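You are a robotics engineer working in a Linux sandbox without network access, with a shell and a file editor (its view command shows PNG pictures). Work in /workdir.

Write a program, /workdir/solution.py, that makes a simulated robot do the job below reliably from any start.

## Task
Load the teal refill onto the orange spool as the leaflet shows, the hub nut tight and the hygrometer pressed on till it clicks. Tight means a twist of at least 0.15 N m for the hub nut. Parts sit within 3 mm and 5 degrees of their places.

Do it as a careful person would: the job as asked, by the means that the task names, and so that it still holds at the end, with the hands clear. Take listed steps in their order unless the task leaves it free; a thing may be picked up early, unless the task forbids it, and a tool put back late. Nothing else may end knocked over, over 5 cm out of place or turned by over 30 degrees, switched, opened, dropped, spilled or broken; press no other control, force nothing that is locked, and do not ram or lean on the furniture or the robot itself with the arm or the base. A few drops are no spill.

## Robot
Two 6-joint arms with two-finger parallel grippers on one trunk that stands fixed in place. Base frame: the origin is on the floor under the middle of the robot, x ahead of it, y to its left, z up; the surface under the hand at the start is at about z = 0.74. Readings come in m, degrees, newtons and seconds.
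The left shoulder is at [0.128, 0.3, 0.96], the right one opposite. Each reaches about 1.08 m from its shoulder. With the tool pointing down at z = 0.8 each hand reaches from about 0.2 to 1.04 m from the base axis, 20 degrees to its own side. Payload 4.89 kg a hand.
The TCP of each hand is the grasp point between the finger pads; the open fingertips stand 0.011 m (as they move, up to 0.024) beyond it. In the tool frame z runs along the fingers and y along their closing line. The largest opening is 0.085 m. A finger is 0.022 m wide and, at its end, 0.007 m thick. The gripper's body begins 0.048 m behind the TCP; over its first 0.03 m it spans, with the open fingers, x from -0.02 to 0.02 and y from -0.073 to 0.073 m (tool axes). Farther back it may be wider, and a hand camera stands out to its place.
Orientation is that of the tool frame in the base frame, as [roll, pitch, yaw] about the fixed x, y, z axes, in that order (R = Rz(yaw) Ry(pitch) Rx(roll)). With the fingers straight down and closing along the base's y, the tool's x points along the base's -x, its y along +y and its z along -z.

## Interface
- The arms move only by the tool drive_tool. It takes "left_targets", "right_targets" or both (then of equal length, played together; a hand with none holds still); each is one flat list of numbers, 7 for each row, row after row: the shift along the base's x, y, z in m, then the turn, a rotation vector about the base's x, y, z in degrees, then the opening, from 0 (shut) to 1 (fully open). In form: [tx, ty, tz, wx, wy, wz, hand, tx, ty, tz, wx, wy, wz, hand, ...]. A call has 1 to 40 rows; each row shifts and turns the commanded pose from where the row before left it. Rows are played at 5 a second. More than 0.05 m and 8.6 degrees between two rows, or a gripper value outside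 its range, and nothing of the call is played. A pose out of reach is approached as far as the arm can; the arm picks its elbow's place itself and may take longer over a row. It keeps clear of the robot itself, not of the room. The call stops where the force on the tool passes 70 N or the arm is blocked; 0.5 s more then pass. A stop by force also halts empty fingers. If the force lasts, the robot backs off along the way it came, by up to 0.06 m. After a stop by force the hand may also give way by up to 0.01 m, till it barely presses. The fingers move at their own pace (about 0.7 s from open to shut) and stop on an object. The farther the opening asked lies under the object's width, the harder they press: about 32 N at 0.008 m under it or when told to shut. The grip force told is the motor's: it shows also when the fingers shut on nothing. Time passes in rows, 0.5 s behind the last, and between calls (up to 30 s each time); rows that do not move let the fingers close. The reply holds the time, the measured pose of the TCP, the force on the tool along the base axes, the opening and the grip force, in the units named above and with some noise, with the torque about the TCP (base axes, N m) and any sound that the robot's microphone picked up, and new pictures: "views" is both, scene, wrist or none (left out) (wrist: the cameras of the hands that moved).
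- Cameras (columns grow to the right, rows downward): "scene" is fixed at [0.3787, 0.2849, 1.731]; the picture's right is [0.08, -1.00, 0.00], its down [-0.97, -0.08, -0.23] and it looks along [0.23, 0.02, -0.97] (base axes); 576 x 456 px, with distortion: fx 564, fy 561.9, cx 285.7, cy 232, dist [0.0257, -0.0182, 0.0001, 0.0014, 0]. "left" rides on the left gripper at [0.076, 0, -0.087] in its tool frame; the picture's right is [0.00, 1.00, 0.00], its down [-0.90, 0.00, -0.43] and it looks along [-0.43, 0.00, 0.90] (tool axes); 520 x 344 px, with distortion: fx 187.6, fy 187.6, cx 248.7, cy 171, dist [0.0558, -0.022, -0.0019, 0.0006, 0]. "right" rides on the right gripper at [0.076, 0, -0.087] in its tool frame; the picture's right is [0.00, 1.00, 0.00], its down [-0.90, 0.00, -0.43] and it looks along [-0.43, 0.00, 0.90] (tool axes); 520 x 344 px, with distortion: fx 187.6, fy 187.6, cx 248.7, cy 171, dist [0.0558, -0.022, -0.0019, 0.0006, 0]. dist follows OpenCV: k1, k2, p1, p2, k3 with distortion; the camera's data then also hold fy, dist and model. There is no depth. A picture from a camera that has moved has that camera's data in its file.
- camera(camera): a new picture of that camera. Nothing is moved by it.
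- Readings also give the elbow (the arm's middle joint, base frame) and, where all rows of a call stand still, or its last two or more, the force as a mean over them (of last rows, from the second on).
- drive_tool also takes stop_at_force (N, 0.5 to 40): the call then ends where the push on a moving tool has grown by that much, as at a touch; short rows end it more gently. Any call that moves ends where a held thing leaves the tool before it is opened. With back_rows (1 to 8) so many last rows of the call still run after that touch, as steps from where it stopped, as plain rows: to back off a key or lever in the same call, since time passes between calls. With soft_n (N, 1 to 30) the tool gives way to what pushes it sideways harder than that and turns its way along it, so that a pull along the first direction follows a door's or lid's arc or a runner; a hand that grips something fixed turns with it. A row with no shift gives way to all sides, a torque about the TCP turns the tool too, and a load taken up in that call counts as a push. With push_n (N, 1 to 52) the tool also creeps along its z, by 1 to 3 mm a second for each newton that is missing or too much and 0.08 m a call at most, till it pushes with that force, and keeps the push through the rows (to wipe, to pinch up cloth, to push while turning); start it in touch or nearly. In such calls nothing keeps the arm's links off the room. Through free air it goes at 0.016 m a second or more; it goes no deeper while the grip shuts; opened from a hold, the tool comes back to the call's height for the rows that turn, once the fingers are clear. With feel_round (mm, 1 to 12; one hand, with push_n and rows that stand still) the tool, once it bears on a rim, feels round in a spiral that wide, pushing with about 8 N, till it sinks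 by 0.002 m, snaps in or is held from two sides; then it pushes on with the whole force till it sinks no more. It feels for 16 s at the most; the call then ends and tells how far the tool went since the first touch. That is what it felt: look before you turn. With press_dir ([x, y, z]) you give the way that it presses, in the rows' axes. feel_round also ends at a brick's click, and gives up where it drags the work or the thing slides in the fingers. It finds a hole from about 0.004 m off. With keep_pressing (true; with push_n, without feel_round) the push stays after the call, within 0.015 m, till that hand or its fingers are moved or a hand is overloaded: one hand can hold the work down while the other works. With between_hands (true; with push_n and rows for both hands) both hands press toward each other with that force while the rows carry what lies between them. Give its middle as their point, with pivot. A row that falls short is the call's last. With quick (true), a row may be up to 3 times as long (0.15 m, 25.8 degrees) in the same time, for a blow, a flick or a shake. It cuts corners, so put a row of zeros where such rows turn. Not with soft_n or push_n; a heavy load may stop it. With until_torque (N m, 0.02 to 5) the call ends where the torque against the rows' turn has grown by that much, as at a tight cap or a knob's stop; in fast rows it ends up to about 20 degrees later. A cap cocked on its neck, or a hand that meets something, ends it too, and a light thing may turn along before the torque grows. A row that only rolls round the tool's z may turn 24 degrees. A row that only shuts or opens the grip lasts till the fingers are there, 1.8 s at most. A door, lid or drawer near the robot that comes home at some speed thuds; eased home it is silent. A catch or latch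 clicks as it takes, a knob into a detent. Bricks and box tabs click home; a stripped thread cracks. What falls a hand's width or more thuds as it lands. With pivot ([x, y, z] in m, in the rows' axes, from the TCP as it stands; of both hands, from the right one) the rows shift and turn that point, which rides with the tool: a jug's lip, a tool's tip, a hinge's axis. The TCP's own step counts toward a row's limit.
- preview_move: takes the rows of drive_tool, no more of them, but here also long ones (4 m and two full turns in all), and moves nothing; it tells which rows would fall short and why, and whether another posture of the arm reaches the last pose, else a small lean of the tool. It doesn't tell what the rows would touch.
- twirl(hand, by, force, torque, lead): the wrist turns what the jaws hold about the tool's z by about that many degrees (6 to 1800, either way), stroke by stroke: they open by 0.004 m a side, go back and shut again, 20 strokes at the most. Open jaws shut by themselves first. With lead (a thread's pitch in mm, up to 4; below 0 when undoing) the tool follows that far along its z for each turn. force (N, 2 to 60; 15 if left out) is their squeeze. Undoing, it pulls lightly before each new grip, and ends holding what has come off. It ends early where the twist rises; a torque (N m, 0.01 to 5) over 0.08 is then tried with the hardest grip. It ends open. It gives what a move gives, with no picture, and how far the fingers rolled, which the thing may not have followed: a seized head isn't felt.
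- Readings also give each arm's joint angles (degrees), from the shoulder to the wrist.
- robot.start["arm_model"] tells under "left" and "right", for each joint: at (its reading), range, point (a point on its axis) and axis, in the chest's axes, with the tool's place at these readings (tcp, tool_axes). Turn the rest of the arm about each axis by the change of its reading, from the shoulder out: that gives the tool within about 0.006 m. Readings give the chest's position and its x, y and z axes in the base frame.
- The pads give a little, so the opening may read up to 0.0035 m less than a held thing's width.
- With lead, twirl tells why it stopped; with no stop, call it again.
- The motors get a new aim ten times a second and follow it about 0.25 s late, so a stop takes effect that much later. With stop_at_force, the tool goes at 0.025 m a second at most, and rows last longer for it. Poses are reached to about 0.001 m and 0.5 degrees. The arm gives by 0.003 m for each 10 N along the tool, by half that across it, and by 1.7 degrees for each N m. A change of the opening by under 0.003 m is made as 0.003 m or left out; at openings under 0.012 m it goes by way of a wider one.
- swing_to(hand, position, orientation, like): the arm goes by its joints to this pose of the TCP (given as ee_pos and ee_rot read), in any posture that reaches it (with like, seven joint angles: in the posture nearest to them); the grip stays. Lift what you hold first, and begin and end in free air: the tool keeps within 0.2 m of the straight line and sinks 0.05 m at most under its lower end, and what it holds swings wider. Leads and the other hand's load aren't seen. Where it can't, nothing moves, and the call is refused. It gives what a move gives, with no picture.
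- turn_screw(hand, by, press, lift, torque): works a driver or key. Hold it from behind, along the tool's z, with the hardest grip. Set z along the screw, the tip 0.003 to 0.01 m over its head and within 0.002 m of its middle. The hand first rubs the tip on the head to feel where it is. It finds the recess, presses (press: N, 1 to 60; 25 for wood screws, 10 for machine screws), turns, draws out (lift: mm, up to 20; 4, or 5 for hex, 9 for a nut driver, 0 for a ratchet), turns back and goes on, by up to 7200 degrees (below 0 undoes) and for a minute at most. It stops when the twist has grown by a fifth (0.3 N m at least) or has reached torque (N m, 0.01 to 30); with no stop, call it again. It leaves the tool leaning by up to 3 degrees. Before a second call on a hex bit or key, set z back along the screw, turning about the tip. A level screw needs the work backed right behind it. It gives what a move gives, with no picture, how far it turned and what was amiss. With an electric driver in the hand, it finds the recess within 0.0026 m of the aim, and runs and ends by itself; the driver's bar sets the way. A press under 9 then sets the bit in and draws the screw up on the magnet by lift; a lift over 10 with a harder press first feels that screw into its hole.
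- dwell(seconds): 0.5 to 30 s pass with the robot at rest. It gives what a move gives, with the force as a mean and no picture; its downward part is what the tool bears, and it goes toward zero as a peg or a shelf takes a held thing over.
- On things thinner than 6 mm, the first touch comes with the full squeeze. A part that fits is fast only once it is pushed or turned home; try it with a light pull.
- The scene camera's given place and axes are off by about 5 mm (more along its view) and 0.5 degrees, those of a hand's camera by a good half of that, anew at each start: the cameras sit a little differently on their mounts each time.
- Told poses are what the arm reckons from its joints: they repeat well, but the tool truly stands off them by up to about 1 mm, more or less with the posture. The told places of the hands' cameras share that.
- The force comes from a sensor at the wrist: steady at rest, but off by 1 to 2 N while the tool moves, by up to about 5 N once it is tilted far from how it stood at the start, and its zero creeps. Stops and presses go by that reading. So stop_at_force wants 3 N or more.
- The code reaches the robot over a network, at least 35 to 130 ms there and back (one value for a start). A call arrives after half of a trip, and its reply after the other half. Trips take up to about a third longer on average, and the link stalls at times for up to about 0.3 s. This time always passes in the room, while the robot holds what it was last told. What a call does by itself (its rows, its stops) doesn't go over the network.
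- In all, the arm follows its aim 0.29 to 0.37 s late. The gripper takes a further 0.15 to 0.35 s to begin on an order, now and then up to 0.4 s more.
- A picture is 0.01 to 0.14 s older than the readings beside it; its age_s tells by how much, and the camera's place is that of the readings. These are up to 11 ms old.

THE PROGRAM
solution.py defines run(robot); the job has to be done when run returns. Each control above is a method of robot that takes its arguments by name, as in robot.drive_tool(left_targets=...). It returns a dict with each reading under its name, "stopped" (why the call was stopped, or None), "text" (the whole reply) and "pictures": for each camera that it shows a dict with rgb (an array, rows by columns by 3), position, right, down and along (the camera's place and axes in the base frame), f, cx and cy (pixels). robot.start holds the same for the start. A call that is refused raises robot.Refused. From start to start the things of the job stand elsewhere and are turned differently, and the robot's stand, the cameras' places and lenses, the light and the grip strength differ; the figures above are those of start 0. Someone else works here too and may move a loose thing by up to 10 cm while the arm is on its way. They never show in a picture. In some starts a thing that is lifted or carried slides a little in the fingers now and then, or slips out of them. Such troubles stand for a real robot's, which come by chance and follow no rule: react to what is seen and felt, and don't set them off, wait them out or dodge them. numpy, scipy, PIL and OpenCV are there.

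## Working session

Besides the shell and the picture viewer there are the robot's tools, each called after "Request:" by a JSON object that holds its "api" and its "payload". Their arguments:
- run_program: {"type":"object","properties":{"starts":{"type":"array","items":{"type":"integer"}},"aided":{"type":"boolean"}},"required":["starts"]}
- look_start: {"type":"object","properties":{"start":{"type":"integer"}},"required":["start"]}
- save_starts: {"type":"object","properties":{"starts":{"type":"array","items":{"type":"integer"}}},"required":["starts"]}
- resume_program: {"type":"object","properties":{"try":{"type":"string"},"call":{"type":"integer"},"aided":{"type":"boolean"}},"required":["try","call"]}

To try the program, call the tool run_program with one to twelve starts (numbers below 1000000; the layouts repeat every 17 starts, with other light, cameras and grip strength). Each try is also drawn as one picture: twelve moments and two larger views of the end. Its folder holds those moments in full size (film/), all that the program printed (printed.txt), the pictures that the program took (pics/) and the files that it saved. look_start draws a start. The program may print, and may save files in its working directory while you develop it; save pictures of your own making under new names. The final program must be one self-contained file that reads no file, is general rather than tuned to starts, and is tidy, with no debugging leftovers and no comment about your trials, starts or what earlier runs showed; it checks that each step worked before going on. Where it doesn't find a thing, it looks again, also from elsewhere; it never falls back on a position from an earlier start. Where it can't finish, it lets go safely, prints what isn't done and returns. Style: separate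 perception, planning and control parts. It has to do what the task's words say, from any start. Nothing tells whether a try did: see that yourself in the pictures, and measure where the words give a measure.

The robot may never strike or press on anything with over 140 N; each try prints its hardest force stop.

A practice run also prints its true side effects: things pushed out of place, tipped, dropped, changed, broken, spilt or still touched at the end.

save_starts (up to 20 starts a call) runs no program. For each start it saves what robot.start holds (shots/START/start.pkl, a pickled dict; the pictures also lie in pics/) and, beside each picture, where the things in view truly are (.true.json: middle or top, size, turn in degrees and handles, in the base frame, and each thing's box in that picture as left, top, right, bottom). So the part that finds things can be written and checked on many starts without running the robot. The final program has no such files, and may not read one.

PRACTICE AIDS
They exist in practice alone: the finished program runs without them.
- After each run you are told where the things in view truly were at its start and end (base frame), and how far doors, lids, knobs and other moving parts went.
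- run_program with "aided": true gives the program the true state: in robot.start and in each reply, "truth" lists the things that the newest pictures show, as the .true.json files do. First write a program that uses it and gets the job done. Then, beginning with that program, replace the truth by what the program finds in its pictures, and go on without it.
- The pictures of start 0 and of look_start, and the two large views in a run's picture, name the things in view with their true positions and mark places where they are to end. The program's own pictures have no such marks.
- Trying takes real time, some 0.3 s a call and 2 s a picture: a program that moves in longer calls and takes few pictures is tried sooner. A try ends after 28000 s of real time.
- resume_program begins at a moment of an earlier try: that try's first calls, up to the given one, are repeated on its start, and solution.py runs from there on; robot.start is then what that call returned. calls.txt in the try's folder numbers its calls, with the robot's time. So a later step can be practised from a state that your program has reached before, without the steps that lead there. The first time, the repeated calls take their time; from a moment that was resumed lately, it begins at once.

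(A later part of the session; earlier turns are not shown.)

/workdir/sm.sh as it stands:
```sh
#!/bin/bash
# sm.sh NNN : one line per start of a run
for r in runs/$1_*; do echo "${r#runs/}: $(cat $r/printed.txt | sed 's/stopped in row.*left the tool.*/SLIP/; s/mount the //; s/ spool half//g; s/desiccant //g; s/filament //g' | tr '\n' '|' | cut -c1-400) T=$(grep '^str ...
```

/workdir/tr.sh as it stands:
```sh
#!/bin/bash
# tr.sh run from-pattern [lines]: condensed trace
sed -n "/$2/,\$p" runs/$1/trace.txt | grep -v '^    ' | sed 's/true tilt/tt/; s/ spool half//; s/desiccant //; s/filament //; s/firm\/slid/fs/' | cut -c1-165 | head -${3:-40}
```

Request:
{"api": "run_program", "payload": {"starts": [1004,1028,1098,1068,1036,1057,1031,1052,1096,1019,1053,1008]}}

```text
start 1004: the program ran to its end; ended at 2303 s after 581 calls; force stops 0; side effects: none; picture: runs/034_start1004/film.png
truly, at the start (base frame, m): lower spool half middle [0.482, 0.237, 0.784], turned -91.0 degrees; filament refill middle [0.423, 0.419, 0.769], turned -103.0 degrees; upper spool half middle [0.625, 0.472, 0.759], turned -91.0 degrees; desiccant pod middle [0.682, 0.266, 0.791], turned -97.0 degrees; hub nut middle [0.621, 0.338, 0.755], turned -91.0 degrees; hygrometer middle [0.629, 0.175, 0.757], turned -105.0 degrees; extruder driver middle [0.57, 0.08, 0.766], turned -90.0 degrees; axis driver middle [0.57, 0.024, 0.766], turned 90.0 degrees; axis driver middle [0.628, 0.08, 0.766], turned 90.0 degrees; extruder driver middle [0.628, 0.024, 0.766], turned -90.0 degrees; axis driver middle [0.686, 0.08, 0.766], turned -90.0 degrees; axis driver middle [0.686, 0.024, 0.766], turned -90.0 degrees; spool board middle [0.549, 0.361, 0.744], turned -91.0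 degrees; control board middle [0.576, -0.152, 0.776], turned -90.0 degrees; electronics board middle [0.618, -0.152, 0.749], turned -90.0 degrees
truly, at the end (base frame, m): lower spool half middle [0.507, 0.244, 0.784], turned -108.0 degrees; filament refill middle [0.507, 0.244, 0.773], turned -125.0 degrees; upper spool half middle [0.507, 0.244, 0.798], turned 180.0 degrees; desiccant pod middle [0.682, 0.266, 0.791], turned -97.0 degrees; hub nut middle [0.507, 0.244, 0.815], turned -160.0 degrees; hygrometer middle [0.629, 0.175, 0.757], turned -105.0 degrees; spool board middle [0.549, 0.361, 0.744], turned -91.0 degrees; extruder driver middle [0.57, 0.08, 0.766], turned -90.0 degrees; computer module middle [0.56, -0.324, 0.765], turned -90.0 degrees; axis driver middle [0.628, 0.08, 0.766], turned 90.0 degrees; control board middle [0.576, -0.152, 0.776], turned -90.0 degrees; radio module middle [0.56, -0.398, 0.763], turned -90.0 degrees; blade fuse middle [0.62, -0.302, 0.761], turned -90.0 degrees; axis driver middle [0.57, 0.024, 0.766], turned 90.0 degrees; blade fuse middle [0.62, -0.357, 0.761], turned -90.0 degrees; axis driver middle [0.686, 0.08, 0.766], turned -90.0 degrees
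mount the upper spool half: the fingers did not get round the upper spool half
mount the hub nut: what was lifted is too heavy for the hub nut
mount the hub nut: what was lifted is too heavy for the hub nut
mount the hub nut: what was lifted is too heavy for the hub nut
mount the hub nut: what was lifted is too heavy for the hub nut
mount the hub nut: stopped in row 7 (left hand): the held thing left the tool; the commanded pose is now the measured one
mount the hub nut: the hub nut is not in sight
mount the hub nut: the hub nut is not in sight
mount the hub nut: the hub nut is not in sight
mount the hub nut: the hub nut is not in sight
mount the hub nut: the hub nut is not in sight
mount the hub nut: the hub nut is not in sight
mount the hub nut: the hub nut is not in sight
mount the hub nut: the hub nut is not in sight
could not mount the hub nut
Not done: hub nut, desiccant pod, hygrometer

start 1028: the program ran to its end; ended at 447 s after 181 calls; force stops 0; side effects: none; picture: runs/034_start1028/film.png
truly, at the start (base frame, m): lower spool half middle [0.585, 0.244, 0.784], turned -92.0 degrees; filament refill middle [0.514, 0.419, 0.769], turned 46.0 degrees; upper spool half middle [0.732, 0.477, 0.759], turned -92.0 degrees; desiccant pod middle [0.791, 0.098, 0.757], turned 0.0 degrees; hub nut middle [0.752, 0.347, 0.755], turned -155.0 degrees; hygrometer middle [0.706, 0.244, 0.757], turned -163.0 degrees; axis driver middle [0.57, 0.024, 0.766], turned 90.0 degrees; extruder driver middle [0.57, 0.08, 0.766], turned -90.0 degrees; extruder driver middle [0.628, 0.024, 0.766], turned -90.0 degrees; axis driver middle [0.628, 0.08, 0.766], turned 90.0 degrees; axis driver middle [0.686, 0.024, 0.766], turned -90.0 degrees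; axis driver middle [0.686, 0.08, 0.766], turned -90.0 degrees; control board middle [0.576, -0.152, 0.776], turned -90.0 degrees; electronics board middle [0.618, -0.152, 0.749], turned -90.0 degrees; fan bridge middle [0.7, -0.152, 0.755], turned -90.0 degrees; control board leaflet middle [0.852, -0.152, 0.873], turned -90.0 degrees
truly, at the end (base frame, m): lower spool half middle [0.583, 0.239, 0.784], turned -97.0 degrees; filament refill middle [0.583, 0.239, 0.773], turned 47.0 degrees; upper spool half middle [0.583, 0.239, 0.798], turned -169.0 degrees; desiccant pod middle [0.582, 0.239, 0.795], turned 74.0 degrees; hub nut middle [0.583, 0.239, 0.815], turned 146.0 degrees; hygrometer middle [0.582, 0.239, 0.839], turned -154.0 degrees; spool board middle [0.655, 0.367, 0.744], turned -92.0 degrees; extruder driver middle [0.57, 0.08, 0.766], turned -90.0 degrees; axis driver middle [0.628, 0.08, 0.766], turned 90.0 degrees; computer module middle [0.56, -0.324, 0.765], turned -90.0 degrees; axis driver middle [0.686, 0.08, 0.766], turned -90.0 degrees; axis driver middle [0.57, 0.024, 0.766], turned 90.0 degrees; extruder driver middle [0.628, 0.024, 0.766], turned -90.0 degrees; control board middle [0.576, -0.152, 0.776], turned -90.0 degrees; radio module middle [0.56, -0.398, 0.763], turned -90.0 degrees; blade fuse middle [0.62, -0.302, 0.761], turned -90.0 degrees
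mount the upper spool half: the upper spool half has moved
The spool is loaded.

start 1098: the program ran to its end; ended at 385 s after 165 calls; force stops 0; side effects: none; picture: runs/034_start1098/film.png
truly, at the start (base frame, m): lower spool half middle [0.557, 0.303, 0.784], turned 141.0 degrees; filament refill middle [0.524, 0.488, 0.769], turned 83.0 degrees; upper spool half middle [0.71, 0.559, 0.759], turned 117.0 degrees; desiccant pod middle [0.777, 0.152, 0.782], turned -3.0 degrees; hub nut middle [0.762, 0.237, 0.755], turned 0.0 degrees; hygrometer middle [0.765, 0.371, 0.757], turned 135.0 degrees; axis driver middle [0.57, 0.074, 0.766], turned 90.0 degrees; extruder driver middle [0.628, 0.074, 0.766], turned -90.0 degrees; extruder driver middle [0.57, 0.13, 0.766], turned -90.0 degrees; axis driver middle [0.628, 0.13, 0.766], turned 90.0 degrees; axis driver middle [0.686, 0.074, 0.766], turned -90.0 degrees; control board middle [0.576, -0.102, 0.776], turned -90.0 degrees; axis driver middle [0.686, 0.13, 0.766], turned -90.0 degrees; electronics board middle [0.618, -0.102, 0.749], turned -90.0 degrees; fan bridge middle [0.7, -0.102, 0.755], turned -90.0 degrees; control board leaflet middle [0.852, -0.102, 0.873], turned -90.0 degrees
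truly, at the end (base frame, m): lower spool half middle [0.553, 0.304, 0.784], turned 135.0 degrees; filament refill middle [0.553, 0.304, 0.773], turned 62.0 degrees; upper spool half middle [0.553, 0.304, 0.798], turned 63.0 degrees; desiccant pod middle [0.552, 0.304, 0.795], turned 80.0 degrees; hub nut middle [0.553, 0.304, 0.815], turned -47.0 degrees; hygrometer middle [0.552, 0.304, 0.839], turned 126.0 degrees; spool board middle [0.653, 0.42, 0.744], turned -90.0 degrees; extruder driver middle [0.57, 0.13, 0.766], turned -90.0 degrees; axis driver middle [0.628, 0.13, 0.766], turned 90.0 degrees; computer module middle [0.56, -0.274, 0.765], turned -90.0 degrees; axis driver middle [0.686, 0.13, 0.766], turned -90.0 degrees; radio module middle [0.56, -0.348, 0.763], turned -90.0 degrees; axis driver middle [0.57, 0.074, 0.766], turned 90.0 degrees; extruder driver middle [0.628, 0.074, 0.766], turned -90.0 degrees; blade fuse middle [0.62, -0.252, 0.761], turned -90.0 degrees; blade fuse middle [0.62, -0.307, 0.761], turned -90.0 degrees
mount the upper spool half: the upper spool half has moved
mount the desiccant pod: the desiccant pod did not find its seat
The spool is loaded.

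start 1068: the program ran to its end; ended at 465 s after 193 calls; force stops 0; side effects: none; picture: runs/034_start1068/film.png
truly, at the start (base frame, m): lower spool half middle [0.407, 0.354, 0.783], turned 25.0 degrees; filament refill middle [0.453, 0.585, 0.769], turned -115.0 degrees; upper spool half middle [0.648, 0.577, 0.759], turned -90.0 degrees; desiccant pod middle [0.716, 0.275, 0.791], turned -71.0 degrees; hub nut middle [0.564, 0.414, 0.755], turned 56.0 degrees; hygrometer middle [0.57, 0.281, 0.757], turned 144.0 degrees; axis driver middle [0.57, 0.124, 0.766], turned 90.0 degrees; extruder driver middle [0.628, 0.124, 0.766], turned -90.0 degrees; extruder driver middle [0.57, 0.18, 0.766], turned -90.0 degrees; axis driver middle [0.628, 0.18, 0.766], turned 90.0 degrees; axis driver middle [0.686, 0.124, 0.766], turned -90.0 degrees; control board middle [0.576, -0.052, 0.776], turned -90.0 degrees; electronics board middle [0.618, -0.052, 0.749], turned -90.0 degrees; axis driver middle [0.686, 0.18, 0.766], turned -90.0 degrees; fan bridge middle [0.7, -0.052, 0.755], turned -90.0 degrees; spool board middle [0.574, 0.464, 0.744], turned -90.0 degrees
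truly, at the end (base frame, m): lower spool half middle [0.46, 0.362, 0.784], turned 22.0 degrees; filament refill middle [0.46, 0.362, 0.773], turned -105.0 degrees; upper spool half middle [0.46, 0.362, 0.798], turned -159.0 degrees; hub nut middle [0.46, 0.362, 0.815], turned 2.0 degrees; hygrometer middle [0.46, 0.362, 0.839], turned 136.0 degrees; spool board middle [0.574, 0.464, 0.744], turned -90.0 degrees; extruder driver middle [0.57, 0.18, 0.766], turned -90.0 degrees; computer module middle [0.56, -0.224, 0.765], turned -90.0 degrees; radio module middle [0.56, -0.298, 0.763], turned -90.0 degrees; axis driver middle [0.628, 0.18, 0.766], turned 90.0 degrees; axis driver middle [0.57, 0.124, 0.766], turned 90.0 degrees; blade fuse middle [0.62, -0.257, 0.761], turned -90.0 degrees; blade fuse middle [0.62, -0.202, 0.761], turned -90.0 degrees; blower middle [0.578, -0.397, 0.764], turned -90.0 degrees; axis driver middle [0.686, 0.18, 0.766], turned -90.0 degrees; extruder driver middle [0.628, 0.124, 0.766], turned -90.0 degrees
mount the upper spool half: the fingers did not get round the upper spool half
mount the desiccant pod: stopped in row 14 (left hand): the held thing left the tool; the commanded pose is now the measured one
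The spool is loaded.

start 1036: the program ran to its end; ended at 519 s after 202 calls; force stops 0; side effects: cb driver1 was pushed out of place; picture: runs/034_start1036/film.png
truly, at the start (base frame, m): lower spool half middle [0.587, 0.245, 0.784], turned -90.0 degrees; filament refill middle [0.531, 0.493, 0.769], turned -35.0 degrees; upper spool half middle [0.727, 0.482, 0.759], turned -90.0 degrees; desiccant pod middle [0.706, 0.167, 0.791], turned 39.0 degrees; hub nut middle [0.725, 0.348, 0.755], turned -90.0 degrees; hygrometer middle [0.757, 0.276, 0.757], turned 51.0 degrees; axis driver middle [0.57, 0.024, 0.766], turned 90.0 degrees; extruder driver middle [0.57, 0.08, 0.766], turned -90.0 degrees; extruder driver middle [0.628, 0.024, 0.766], turned -90.0 degrees; axis driver middle [0.628, 0.08, 0.766], turned 90.0 degrees; axis driver middle [0.686, 0.024, 0.766], turned -90.0 degrees; axis driver middle [0.686, 0.08, 0.766], turned -90.0 degrees; control board middle [0.576, -0.152, 0.776], turned -90.0 degrees; electronics board middle [0.618, -0.152, 0.749], turned -90.0 degrees; spool board middle [0.653, 0.37, 0.744], turned -90.0 degrees; fan bridge middle [0.7, -0.152, 0.755], turned -90.0 degrees
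truly, at the end (base frame, m): lower spool half middle [0.587, 0.245, 0.784], turned -94.0 degrees; filament refill middle [0.587, 0.245, 0.773], turned 11.0 degrees; upper spool half middle [0.587, 0.245, 0.798], turned -22.0 degrees; desiccant pod middle [0.586, 0.245, 0.795], turned 101.0 degrees; hub nut middle [0.587, 0.245, 0.815], turned -146.0 degrees; hygrometer middle [0.586, 0.245, 0.839], turned 45.0 degrees; spool board middle [0.653, 0.37, 0.744], turned -90.0 degrees; extruder driver middle [0.57, 0.08, 0.766], turned -90.0 degrees; axis driver middle [0.628, 0.08, 0.766], turned 90.0 degrees; axis driver middle [0.665, 0.073, 0.766], turned -8.0 degrees; computer module middle [0.56, -0.324, 0.765], turned -90.0 degrees; axis driver middle [0.57, 0.024, 0.766], turned 90.0 degrees; extruder driver middle [0.628, 0.024, 0.766], turned -90.0 degrees; control board middle [0.576, -0.152, 0.776], turned -90.0 degrees; radio module middle [0.56, -0.398, 0.763], turned -90.0 degrees; blade fuse middle [0.62, -0.302, 0.761], turned -90.0 degrees
mount the upper spool half: stopped in row 9 (left hand): the held thing left the tool; the commanded pose is now the measured one
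mount the desiccant pod: stopped in row 6 (left hand): the held thing left the tool; the commanded pose is now the measured one
mount the desiccant pod: stopped in row 23 (left hand): the held thing left the tool; the commanded pose is now the measured one
The spool is loaded.

start 1057: the program ran to its end; ended at 349 s after 146 calls; force stops 0; side effects: none; picture: runs/034_start1057/film.png
truly, at the start (base frame, m): lower spool half middle [0.425, 0.219, 0.784], turned -2.0 degrees; filament refill middle [0.432, 0.417, 0.769], turned -109.0 degrees; upper spool half middle [0.631, 0.49, 0.759], turned 55.0 degrees; desiccant pod middle [0.656, 0.174, 0.791], turned 2.0 degrees; hub nut middle [0.626, 0.335, 0.755], turned -95.0 degrees; hygrometer middle [0.602, 0.263, 0.757], turned 107.0 degrees; extruder driver middle [0.578, 0.024, 0.766], turned -90.0 degrees; axis driver middle [0.52, 0.024, 0.766], turned 90.0 degrees; axis driver middle [0.578, 0.08, 0.766], turned 90.0 degrees; extruder driver middle [0.52, 0.08, 0.766], turned -90.0 degrees; axis driver middle [0.636, 0.024, 0.766], turned -90.0 degrees; axis driver middle [0.636, 0.08, 0.766], turned -90.0 degrees; control board middle [0.526, -0.152, 0.776], turned -90.0 degrees; electronics board middle [0.568, -0.152, 0.749], turned -90.0 degrees; fan bridge middle [0.65, -0.152, 0.755], turned -90.0 degrees; control board leaflet middle [0.802, -0.152, 0.873], turned -90.0 degrees
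truly, at the end (base frame, m): lower spool half middle [0.428, 0.218, 0.784], turned -12.0 degrees; filament refill middle [0.428, 0.218, 0.773], turned -121.0 degrees; upper spool half middle [0.428, 0.218, 0.798], turned -13.0 degrees; desiccant pod middle [0.428, 0.218, 0.795], turned 4.0 degrees; hub nut middle [0.428, 0.218, 0.815], turned -164.0 degrees; hygrometer middle [0.428, 0.218, 0.839], turned 107.0 degrees; spool board middle [0.557, 0.363, 0.744], turned -95.0 degrees; computer module middle [0.51, -0.324, 0.765], turned -90.0 degrees; extruder driver middle [0.52, 0.08, 0.766], turned -90.0 degrees; axis driver middle [0.578, 0.08, 0.766], turned 90.0 degrees; blade fuse middle [0.57, -0.302, 0.761], turned -90.0 degrees; control board middle [0.526, -0.152, 0.776], turned -90.0 degrees; radio module middle [0.51, -0.398, 0.763], turned -90.0 degrees; blade fuse middle [0.57, -0.357, 0.761], turned -90.0 degrees; axis driver middle [0.52, 0.024, 0.766], turned 90.0 degrees; axis driver middle [0.636, 0.08, 0.766], turned -90.0 degrees
The spool is loaded.

start 1031: the program ran to its end; ended at 436 s after 184 calls; force stops 0; side effects: none; picture: runs/034_start1031/film.png
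truly, at the start (base frame, m): lower spool half middle [0.495, 0.263, 0.784], turned -2.0 degrees; filament refill middle [0.494, 0.48, 0.769], turned 7.0 degrees; upper spool half middle [0.677, 0.532, 0.759], turned -90.0 degrees; desiccant pod middle [0.73, 0.299, 0.791], turned -120.0 degrees; hub nut middle [0.675, 0.398, 0.755], turned -90.0 degrees; hygrometer middle [0.673, 0.332, 0.757], turned 83.0 degrees; axis driver middle [0.52, 0.074, 0.766], turned 90.0 degrees; extruder driver middle [0.52, 0.13, 0.766], turned -90.0 degrees; extruder driver middle [0.578, 0.074, 0.766], turned -90.0 degrees; axis driver middle [0.578, 0.13, 0.766], turned 90.0 degrees; axis driver middle [0.636, 0.074, 0.766], turned -90.0 degrees; axis driver middle [0.636, 0.13, 0.766], turned -90.0 degrees; control board middle [0.526, -0.102, 0.776], turned -90.0 degrees; electronics board middle [0.568, -0.102, 0.749], turned -90.0 degrees; spool board middle [0.603, 0.42, 0.744], turned -90.0 degrees; fan bridge middle [0.65, -0.102, 0.755], turned -90.0 degrees
truly, at the end (base frame, m): lower spool half middle [0.493, 0.259, 0.784], turned -9.0 degrees; filament refill middle [0.493, 0.259, 0.773], turned 10.0 degrees; upper spool half middle [0.493, 0.26, 0.798], turned 171.0 degrees; desiccant pod middle [0.493, 0.259, 0.795], turned -118.0 degrees; hub nut middle [0.493, 0.259, 0.815], turned -107.0 degrees; hygrometer middle [0.493, 0.259, 0.839], turned 80.0 degrees; spool board middle [0.603, 0.42, 0.744], turned -90.0 degrees; computer module middle [0.51, -0.274, 0.765], turned -90.0 degrees; extruder driver middle [0.52, 0.13, 0.766], turned -90.0 degrees; axis driver middle [0.578, 0.13, 0.766], turned 90.0 degrees; radio module middle [0.51, -0.348, 0.763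], turned -90.0 degrees; blade fuse middle [0.57, -0.252, 0.761], turned -90.0 degrees; axis driver middle [0.636, 0.13, 0.766], turned -90.0 degrees; blade fuse middle [0.57, -0.307, 0.761], turned -90.0 degrees; axis driver middle [0.52, 0.074, 0.766], turned 90.0 degrees; extruder driver middle [0.578, 0.074, 0.766], turned -90.0 degrees
mount the upper spool half: stopped in row 9 (left hand): the held thing left the tool; the commanded pose is now the measured one
mount the desiccant pod: the desiccant pod did not find its seat
The spool is loaded.

start 1052: the program ran to its end; ended at 363 s after 147 calls; force stops 0; side effects: none; picture: runs/034_start1052/film.png
truly, at the start (base frame, m): lower spool half middle [0.532, 0.269, 0.784], turned -86.0 degrees; filament refill middle [0.507, 0.464, 0.769], turned -110.0 degrees; upper spool half middle [0.727, 0.482, 0.759], turned -90.0 degrees; desiccant pod middle [0.737, 0.168, 0.791], turned 154.0 degrees; hub nut middle [0.725, 0.348, 0.755], turned -90.0 degrees; hygrometer middle [0.776, 0.279, 0.757], turned -59.0 degrees; extruder driver middle [0.57, 0.08, 0.766], turned -90.0 degrees; axis driver middle [0.57, 0.024, 0.766], turned 90.0 degrees; axis driver middle [0.628, 0.08, 0.766], turned 90.0 degrees; extruder driver middle [0.628, 0.024, 0.766], turned -90.0 degrees; axis driver middle [0.686, 0.08, 0.766], turned -90.0 degrees; axis driver middle [0.686, 0.024, 0.766], turned -90.0 degrees; control board middle [0.576, -0.152, 0.776], turned -90.0 degrees; electronics board middle [0.618, -0.152, 0.749], turned -90.0 degrees; fan bridge middle [0.7, -0.152, 0.755], turned -90.0 degrees; spool board middle [0.653, 0.37, 0.744], turned -90.0 degrees
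truly, at the end (base frame, m): lower spool half middle [0.536, 0.269, 0.784], turned -93.0 degrees; filament refill middle [0.536, 0.269, 0.773], turned -146.0 degrees; upper spool half middle [0.536, 0.269, 0.798], turned -165.0 degrees; desiccant pod middle [0.536, 0.27, 0.795], turned 148.0 degrees; hub nut middle [0.536, 0.269, 0.815], turned -150.0 degrees; hygrometer middle [0.536, 0.27, 0.839], turned -66.0 degrees; spool board middle [0.653, 0.37, 0.744], turned -90.0 degrees; extruder driver middle [0.57, 0.08, 0.766], turned -90.0 degrees; axis driver middle [0.628, 0.08, 0.766], turned 90.0 degrees; computer module middle [0.56, -0.324, 0.765], turned -90.0 degrees; axis driver middle [0.686, 0.08, 0.766], turned -90.0 degrees; axis driver middle [0.57, 0.024, 0.766], turned 90.0 degrees; extruder driver middle [0.628, 0.024, 0.766], turned -90.0 degrees; control board middle [0.576, -0.152, 0.776], turned -90.0 degrees; radio module middle [0.56, -0.398, 0.763], turned -90.0 degrees; blade fuse middle [0.62, -0.302, 0.761], turned -90.0 degrees
The spool is loaded.

start 1096: the program ran to its end; ended at 458 s after 184 calls; force stops 0; side effects: none; picture: runs/034_start1096/film.png
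truly, at the start (base frame, m): lower spool half middle [0.585, 0.244, 0.784], turned -92.0 degrees; filament refill middle [0.514, 0.419, 0.769], turned 46.0 degrees; upper spool half middle [0.732, 0.477, 0.759], turned -92.0 degrees; desiccant pod middle [0.791, 0.098, 0.757], turned 0.0 degrees; hub nut middle [0.752, 0.347, 0.755], turned -155.0 degrees; hygrometer middle [0.706, 0.244, 0.757], turned -163.0 degrees; axis driver middle [0.57, 0.024, 0.766], turned 90.0 degrees; extruder driver middle [0.57, 0.08, 0.766], turned -90.0 degrees; extruder driver middle [0.628, 0.024, 0.766], turned -90.0 degrees; axis driver middle [0.628, 0.08, 0.766], turned 90.0 degrees; axis driver middle [0.686, 0.024, 0.766], turned -90.0 degrees; axis driver middle [0.686, 0.08, 0.766], turned -90.0 degrees; control board middle [0.576, -0.152, 0.776], turned -90.0 degrees; electronics board middle [0.618, -0.152, 0.749], turned -90.0 degrees; fan bridge middle [0.7, -0.152, 0.755], turned -90.0 degrees; control board leaflet middle [0.852, -0.152, 0.873], turned -90.0 degrees
truly, at the end (base frame, m): lower spool half middle [0.589, 0.245, 0.784], turned -95.0 degrees; filament refill middle [0.589, 0.244, 0.773], turned 48.0 degrees; upper spool half middle [0.589, 0.244, 0.798], turned -167.0 degrees; desiccant pod middle [0.589, 0.245, 0.795], turned 61.0 degrees; hub nut middle [0.589, 0.245, 0.815], turned 149.0 degrees; hygrometer middle [0.589, 0.245, 0.839], turned -167.0 degrees; spool board middle [0.655, 0.367, 0.744], turned -92.0 degrees; extruder driver middle [0.57, 0.08, 0.766], turned -90.0 degrees; axis driver middle [0.628, 0.08, 0.766], turned 90.0 degrees; computer module middle [0.56, -0.324, 0.765], turned -90.0 degrees; axis driver middle [0.686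, 0.08, 0.766], turned -90.0 degrees; axis driver middle [0.57, 0.024, 0.766], turned 90.0 degrees; extruder driver middle [0.628, 0.024, 0.766], turned -90.0 degrees; control board middle [0.576, -0.152, 0.776], turned -90.0 degrees; radio module middle [0.56, -0.398, 0.763], turned -90.0 degrees; blade fuse middle [0.62, -0.302, 0.761], turned -90.0 degrees
mount the upper spool half: the upper spool half has moved
The spool is loaded.

start 1019: the program ran to its end; ended at 395 s after 171 calls; force stops 0; side effects: none; picture: runs/034_start1019/film.png
truly, at the start (base frame, m): lower spool half middle [0.587, 0.245, 0.784], turned -90.0 degrees; filament refill middle [0.531, 0.493, 0.769], turned -35.0 degrees; upper spool half middle [0.727, 0.482, 0.759], turned -90.0 degrees; desiccant pod middle [0.706, 0.167, 0.791], turned 39.0 degrees; hub nut middle [0.725, 0.348, 0.755], turned -90.0 degrees; hygrometer middle [0.757, 0.276, 0.757], turned 51.0 degrees; axis driver middle [0.57, 0.024, 0.766], turned 90.0 degrees; extruder driver middle [0.57, 0.08, 0.766], turned -90.0 degrees; extruder driver middle [0.628, 0.024, 0.766], turned -90.0 degrees; axis driver middle [0.628, 0.08, 0.766], turned 90.0 degrees; axis driver middle [0.686, 0.024, 0.766], turned -90.0 degrees; axis driver middle [0.686, 0.08, 0.766], turned -90.0 degrees; control board middle [0.576, -0.152, 0.776], turned -90.0 degrees; electronics board middle [0.618, -0.152, 0.749], turned -90.0 degrees; spool board middle [0.653, 0.37, 0.744], turned -90.0 degrees; fan bridge middle [0.7, -0.152, 0.755], turned -90.0 degrees
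truly, at the end (base frame, m): lower spool half middle [0.593, 0.243, 0.784], turned -94.0 degrees; filament refill middle [0.593, 0.242, 0.773], turned 14.0 degrees; upper spool half middle [0.593, 0.242, 0.798], turned -166.0 degrees; desiccant pod middle [0.593, 0.243, 0.795], turned 33.0 degrees; hub nut middle [0.593, 0.243, 0.815], turned -146.0 degrees; hygrometer middle [0.593, 0.243, 0.839], turned 74.0 degrees; spool board middle [0.653, 0.37, 0.744], turned -90.0 degrees; extruder driver middle [0.57, 0.08, 0.766], turned -90.0 degrees; axis driver middle [0.628, 0.08, 0.766], turned 90.0 degrees; computer module middle [0.56, -0.324, 0.765], turned -90.0 degrees; axis driver middle [0.686, 0.08, 0.766], turned -90.0 degrees; axis driver middle [0.57, 0.024, 0.766], turned 90.0 degrees; extruder driver middle [0.628, 0.024, 0.766], turned -90.0 degrees; control board middle [0.576, -0.152, 0.776], turned -90.0 degrees; radio module middle [0.56, -0.398, 0.763], turned -90.0 degrees; blade fuse middle [0.62, -0.302, 0.761], turned -90.0 degrees
mount the upper spool half: the upper spool half has moved
mount the hygrometer: stopped in row 5 (left hand): the held thing left the tool; the commanded pose is now the measured one
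The spool is loaded.

start 1053: the program ran to its end; ended at 387 s after 159 calls; force stops 0; side effects: none; picture: runs/034_start1053/film.png
truly, at the start (base frame, m): lower spool half middle [0.587, 0.245, 0.784], turned -90.0 degrees; filament refill middle [0.531, 0.493, 0.769], turned -35.0 degrees; upper spool half middle [0.727, 0.482, 0.759], turned -90.0 degrees; desiccant pod middle [0.706, 0.167, 0.791], turned 39.0 degrees; hub nut middle [0.725, 0.348, 0.755], turned -90.0 degrees; hygrometer middle [0.757, 0.276, 0.757], turned 51.0 degrees; extruder driver middle [0.57, 0.08, 0.766], turned -90.0 degrees; axis driver middle [0.57, 0.024, 0.766], turned 90.0 degrees; axis driver middle [0.628, 0.08, 0.766], turned 90.0 degrees; extruder driver middle [0.628, 0.024, 0.766], turned -90.0 degrees; axis driver middle [0.686, 0.08, 0.766], turned -90.0 degrees; axis driver middle [0.686, 0.024, 0.766], turned -90.0 degrees; control board middle [0.576, -0.152, 0.776], turned -90.0 degrees; electronics board middle [0.618, -0.152, 0.749], turned -90.0 degrees; spool board middle [0.653, 0.37, 0.744], turned -90.0 degrees
truly, at the end (base frame, m): lower spool half middle [0.593, 0.244, 0.784], turned -95.0 degrees; filament refill middle [0.593, 0.243, 0.773], turned -57.0 degrees; upper spool half middle [0.593, 0.243, 0.798], turned -167.0 degrees; desiccant pod middle [0.593, 0.243, 0.795], turned 32.0 degrees; hub nut middle [0.593, 0.244, 0.815], turned -154.0 degrees; hygrometer middle [0.593, 0.243, 0.839], turned 44.0 degrees; spool board middle [0.653, 0.37, 0.744], turned -90.0 degrees; extruder driver middle [0.57, 0.08, 0.766], turned -90.0 degrees; axis driver middle [0.628, 0.08, 0.766], turned 90.0 degrees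; computer module middle [0.56, -0.324, 0.765], turned -90.0 degrees; axis driver middle [0.686, 0.08, 0.766], turned -90.0 degrees; axis driver middle [0.57, 0.024, 0.766], turned 90.0 degrees; extruder driver middle [0.628, 0.024, 0.766], turned -90.0 degrees; control board middle [0.576, -0.152, 0.776], turned -90.0 degrees; radio module middle [0.56, -0.398, 0.763], turned -90.0 degrees; blade fuse middle [0.62, -0.302, 0.761], turned -90.0 degrees
mount the filament refill: stopped in row 5 (left hand): the held thing left the tool; the commanded pose is now the measured one
The spool is loaded.

start 1008: the program ran to its end; ended at 371 s after 158 calls; force stops 0; side effects: none; picture: runs/034_start1008/film.png
truly, at the start (base frame, m): lower spool half middle [0.526, 0.295, 0.784], turned -90.0 degrees; filament refill middle [0.455, 0.467, 0.769], turned 48.0 degrees; upper spool half middle [0.665, 0.533, 0.759], turned -90.0 degrees; desiccant pod middle [0.682, 0.29, 0.791], turned -175.0 degrees; hub nut middle [0.705, 0.376, 0.755], turned -78.0 degrees; hygrometer middle [0.594, 0.419, 0.757], turned -178.0 degrees; extruder driver middle [0.578, 0.074, 0.766], turned -90.0 degrees; axis driver middle [0.52, 0.074, 0.766], turned 90.0 degrees; axis driver middle [0.636, 0.074, 0.766], turned -90.0 degrees; axis driver middle [0.578, 0.13, 0.766], turned 90.0 degrees; control board middle [0.526, -0.102, 0.776], turned -90.0 degrees; extruder driver middle [0.52, 0.13, 0.766], turned -90.0 degrees; electronics board middle [0.568, -0.102, 0.749], turned -90.0 degrees; axis driver middle [0.636, 0.13, 0.766], turned -90.0 degrees; fan bridge middle [0.65, -0.102, 0.755], turned -90.0 degrees; control board leaflet middle [0.802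, -0.102, 0.873], turned -90.0 degrees
truly, at the end (base frame, m): lower spool half middle [0.532, 0.296, 0.784], turned -92.0 degrees; filament refill middle [0.532, 0.296, 0.773], turned 52.0 degrees; upper spool half middle [0.532, 0.296, 0.798], turned -164.0 degrees; desiccant pod middle [0.531, 0.296, 0.795], turned -178.0 degrees; hub nut middle [0.532, 0.296, 0.815], turned -162.0 degrees; hygrometer middle [0.531, 0.296, 0.839], turned 176.0 degrees; spool board middle [0.592, 0.42, 0.744], turned -90.0 degrees; computer module middle [0.51, -0.274, 0.765], turned -90.0 degrees; extruder driver middle [0.52, 0.13, 0.766], turned -90.0 degrees; axis driver middle [0.578, 0.13, 0.766], turned 90.0 degrees; radio module middle [0.51, -0.348, 0.763], turned -90.0 degrees; blade fuse middle [0.57, -0.252, 0.761], turned -90.0 degrees; blade fuse middle [0.57, -0.307, 0.761], turned -90.0 degrees; axis driver middle [0.636, 0.13, 0.766], turned -90.0 degrees; axis driver middle [0.52, 0.074, 0.766], turned 90.0 degrees; control board middle [0.526, -0.102, 0.776], turned -90.0 degrees
mount the hub nut: stopped in row 6 (left hand): the held thing left the tool; the commanded pose is now the measured one
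The spool is loaded.
```

```bash
cd /workdir; ./sm.sh 034 | cut -c1-260; ./tr.sh 034_start1004 'calibrate' 75
```

```text
034_start1004: upper: the fingers did not get round the upper|hub nut: what was lifted is too heavy for the hub nut|hub nut: what was lifted is too heavy for the hub nut|hub nut: what was lifted is too heavy for the hub nut|hub nut: what was lifted is too heav
034_start1008: hub nut: SLIP|The spool is loaded.| T=T0.40 n=5 snap 
034_start1019: upper: the upper has moved|hygrometer: SLIP|The spool is loaded.| T=T0.40 n=5 snap 
034_start1028: upper: the upper has moved|The spool is loaded.| T=T0.40 n=5 snap 
034_start1031: upper: SLIP|pod: the pod did not find its seat|The spool is loaded.| T=T0.31 n=5 snap 
034_start1036: upper: SLIP|pod: SLIP|pod: SLIP|The spool is loaded.| T=T0.40 n=5 snap 
034_start1052: The spool is loaded.| T=T0.40 n=5 snap 
034_start1053: refill: SLIP|The spool is loaded.| T=T0.40 n=5 snap 
034_start1057: The spool is loaded.| T=T0.37 n=5 snap 
034_start1068: upper: the fingers did not get round the upper|pod: SLIP|The spool is loaded.| T=T0.40 n=5 thud snap 
034_start1096: upper: the upper has moved|The spool is loaded.| T=T0.33 n=5 snap 
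034_start1098: upper: the upper has moved|pod: the pod did not find its seat|The spool is loaded.| T=T0.32 n=5 snap 
[8] calibrate [ 2.1  -1.64 -2.51 -0.49  0.47  0.21] lower q0.71 n1144 c[0.4822 0.2366 0.7845] tilt 0.0 yaw 17
[8] note refill q0.54 n491 c[0.4232 0.4189 0.769 ] tilt 0.0 yaw -13
[8] note hub nut q0.71 n332 c[0.6215 0.3383 0.755 ] tilt 0.0 yaw -0
[8] note hygrometer q0.68 n229 c[0.6291 0.1746 0.7568] tilt 0.0 yaw 75
[8] note pod q0.37 n288 c[0.6823 0.2654 0.791 ] tilt 0.0 yaw -0
[10] locate refill q0.52 n673 c[0.4233 0.4183 0.7687] tilt 0.0 yaw -13
grasp [0.4296 0.3677 0.797 ] y7 l0 o0.047 c0.01
[12] held refill q0.62 n310 c[0.4804 0.3425 0.8782] tilt 0.6 yaw -19 vs exp [ 0.  -1.2  0.3] 0.8 fs 0.62/0.65
[12] spool lower q0.54 n235 c[0.4822 0.2369 0.7845] tilt 0.0 yaw 17
release [0.483  0.1876 0.8022] y1 l1 o0.027 c0.03
[13] held refill q0.62 n300 c[0.4826 0.2365 0.848 ] tilt 0.4 yaw -19 vs exp [ 0.  -0.2  0.3] 0.2 fs 0.62/0.62
[13] spool lower q0.59 n323 c[0.4817 0.2364 0.7845] tilt 0.0 yaw 17
release [0.4827 0.1873 0.8021] y2 l1 o0.027 c0.03
lower 1.4 
[15] seated refill q0.51 n649 c[0.4823 0.2383 0.772 ] tilt 0.4 yaw -19 vs exp [ 0.1 -0.7 -0.7] 0.4
[17] locate upper q0.56 n453 c[0.6259 0.4719 0.7597] tilt 0.0 yaw 17
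grasp [0.6221 0.466  0.7827] y57 l25 o0.078 c0.36
[20] locate upper q0.04 n439 c[0.6239 0.471  0.7595] tilt 0.0 yaw 41
[20] near upper q0.73 n354 c[0.5632 0.4459 0.7598] tilt 0.0 yaw 5
[22] locate upper q0.63 n583 c[0.5639 0.4458 0.7598] tilt 0.0 yaw 5
grasp [0.5627 0.4417 0.7822] y75 l15 o0.078 c0.25
[24] held upper q0.83 n352 c[0.4527 0.3484 0.8686] tilt 0.4 yaw -54 vs exp [-0.1 -1.6 -0.4] 0.5 fs 0.83/0.84
[24] spool lower q0.45 n250 c[0.4818 0.2396 0.7845] tilt 0.0 yaw 17
release [0.4771 0.2402 0.8208] y15 l15 o0.074 c0.00
[25] held upper q0.84 n348 c[0.4817 0.2392 0.8386] tilt 0.5 yaw -55 vs exp [-0.  -0.  -0.1] 0.2 fs 0.84/0.84
[25] spool lower q0.41 n357 c[0.4817 0.2385 0.7845] tilt 0.0 yaw 17
release [0.4772 0.2391 0.8209] y15 l15 o0.074 c0.00
lower 0.5 
[27] seated upper q0.70 n648 c[0.4824 0.2394 0.7982] tilt 0.6 yaw -55 vs exp [-0.2  0.2 -0.3] 0.6
[29] locate hub nut q0.70 n271 c[0.621  0.3375 0.7548] tilt 0.0 yaw 0
grasp [0.621  0.3375 0.7712] y0 l0 o0.079 c0.00
[31] held hub nut q0.67 n158 c[0.4493 0.2041 0.8625] tilt 0.2 yaw 137 vs exp [ 0.6  1.  -0. ] 0.0 fs 0.67/0.73
[31] spool lower q0.63 n268 c[0.4831 0.2393 0.7845] tilt 0.0 yaw 17
release [0.4826 0.2382 0.8321] y137 l0 o0.075 c0.00
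[32] held hub nut q0.50 n156 c[0.4828 0.239  0.8341] tilt 0.1 yaw 137 vs exp [ 0.1  0.4 -0. ] 0.1 fs 0.50/0.55
[32] spool lower q0.63 n519 c[0.483  0.2395 0.7845] tilt 0.0 yaw 17
release [0.4824 0.2381 0.8321] y137 l0 o0.075 c0.00
lower 8.6 
stroke -272 False T0.02 z 5.8 6.0 
stroke -270 False T0.03 z 3.6 3.6 
stroke -270 False T0.05 z 0.9 0.9 
stroke -105 True T0.12 z -0.2 0.0 
stroke -9 False T0.36 z 0.1 0.1 
[34] seated hub nut q0.49 n209 c[0.4855 0.2373 0.8119] tilt 0.1 yaw -16 vs exp [ 0.8  0.2 -3. ] 0.1
[36] locate hub nut q0.51 n194 c[0.4849 0.2375 0.8122] tilt 19.7 yaw -11
[38] locate hub nut q0.48 n433 c[0.4849 0.2375 0.8132] tilt 7.9 yaw -17
grasp [0.487  0.2366 0.8295] y3 l8 o0.079 c0.03
[43] note hub nut q0.36 n233 c[0.4853 0.2367 0.8141] tilt 4.7 yaw -0
[45] locate hub nut q0.49 n204 c[0.4858 0.2367 0.8127] tilt 19.3 yaw -2
[47] locate hub nut q0.48 n427 c[0.4855 0.237  0.8129] tilt 18.2 yaw -5
grasp [0.4805 0.2361 0.8285] y-25 l18 o0.079 c0.10
[52] note hub nut q0.31 n242 c[0.4845 0.2358 0.8149] tilt 0.0 yaw 0
[54] locate hub nut q0.50 n201 c[0.4853 0.2362 0.8123] tilt 20.7 yaw 6
[56] locate hub nut q0.46 n451 c[0.4853 0.2363 0.8133] tilt 8.5 yaw 10
grasp [0.4877 0.2367 0.8295] y30 l8 o0.079 c0.06
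[61] note hub nut q0.34 n161 c[0.4856 0.2342 0.8125] tilt 27.9 yaw -5
[63] locate hub nut q0.53 n182 c[0.486  0.2344 0.8122] tilt 22.9 yaw -8
[65] locate hub nut q0.48 n409 c[0.486  0.2347 0.8132] tilt 8.4 yaw -8
grasp [0.4881 0.2358 0.8294] y-48 l8 o0.079 c0.08
[70] note hub nut q0.25 n259 c[0.4956 0.2463 0.8192] tilt 10.1 yaw 0
[72] locate hub nut q0.49 n154 c[0.4972 0.2474 0.811 ] tilt 19.5 yaw -7
[74] locate hub nut q0.46 n340 c[0.4967 0.2474 0.8123] tilt 17.6 yaw -5
grasp [0.492  0.2456 0.8279] y55 l18 o0.079 c0.13
[77] locate hub nut q0.18 n169 c[0.5081 0.2432 0.8122] tilt 24.7 yaw 74
[77] near hub nut q0.53 n42 c[0.5487 0.2876 0.7664] tilt 80.8 yaw -91
[79] locate hub nut q0.17 n130 c[0.5411 0.2855 0.7766] tilt 90.0 yaw 52
[79] near hub nut q0.44 n76 c[0.6014 0.1517 0.7752] tilt 58.2 yaw 1
[83] note hub nut q0.36 n157 c[0.358  0.5713 0.7644] tilt 46.0 yaw 1
[85] locate hub nut q0.26 n68 c[0.3314 0.5727 0.7619] tilt 47.3 yaw -0
[85] near hub nut q0.39 n40 c[0.433  0.561  0.7676] tilt 51.8 yaw -1
[89] note hub nut q0.39 n61 c[0.2514 0.2711 0.7694] tilt 55.1 yaw 1
[91] locate hub nut q0.17 n172 c[0.2257 0.2607 0.7676] tilt 90.0 yaw -178
[91] near hub nut q0.61 n93 c[0.2254 0.2894 0.7727] tilt 83.8 yaw -14
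[93] locate hub nut q0.37 n175 c[0.222  0.2879 0.7712] tilt 76.9 yaw -12
[95] locate hub nut q0.13 n349 c[0.23   0.2817 0.7676] tilt 90.0 yaw -1
```

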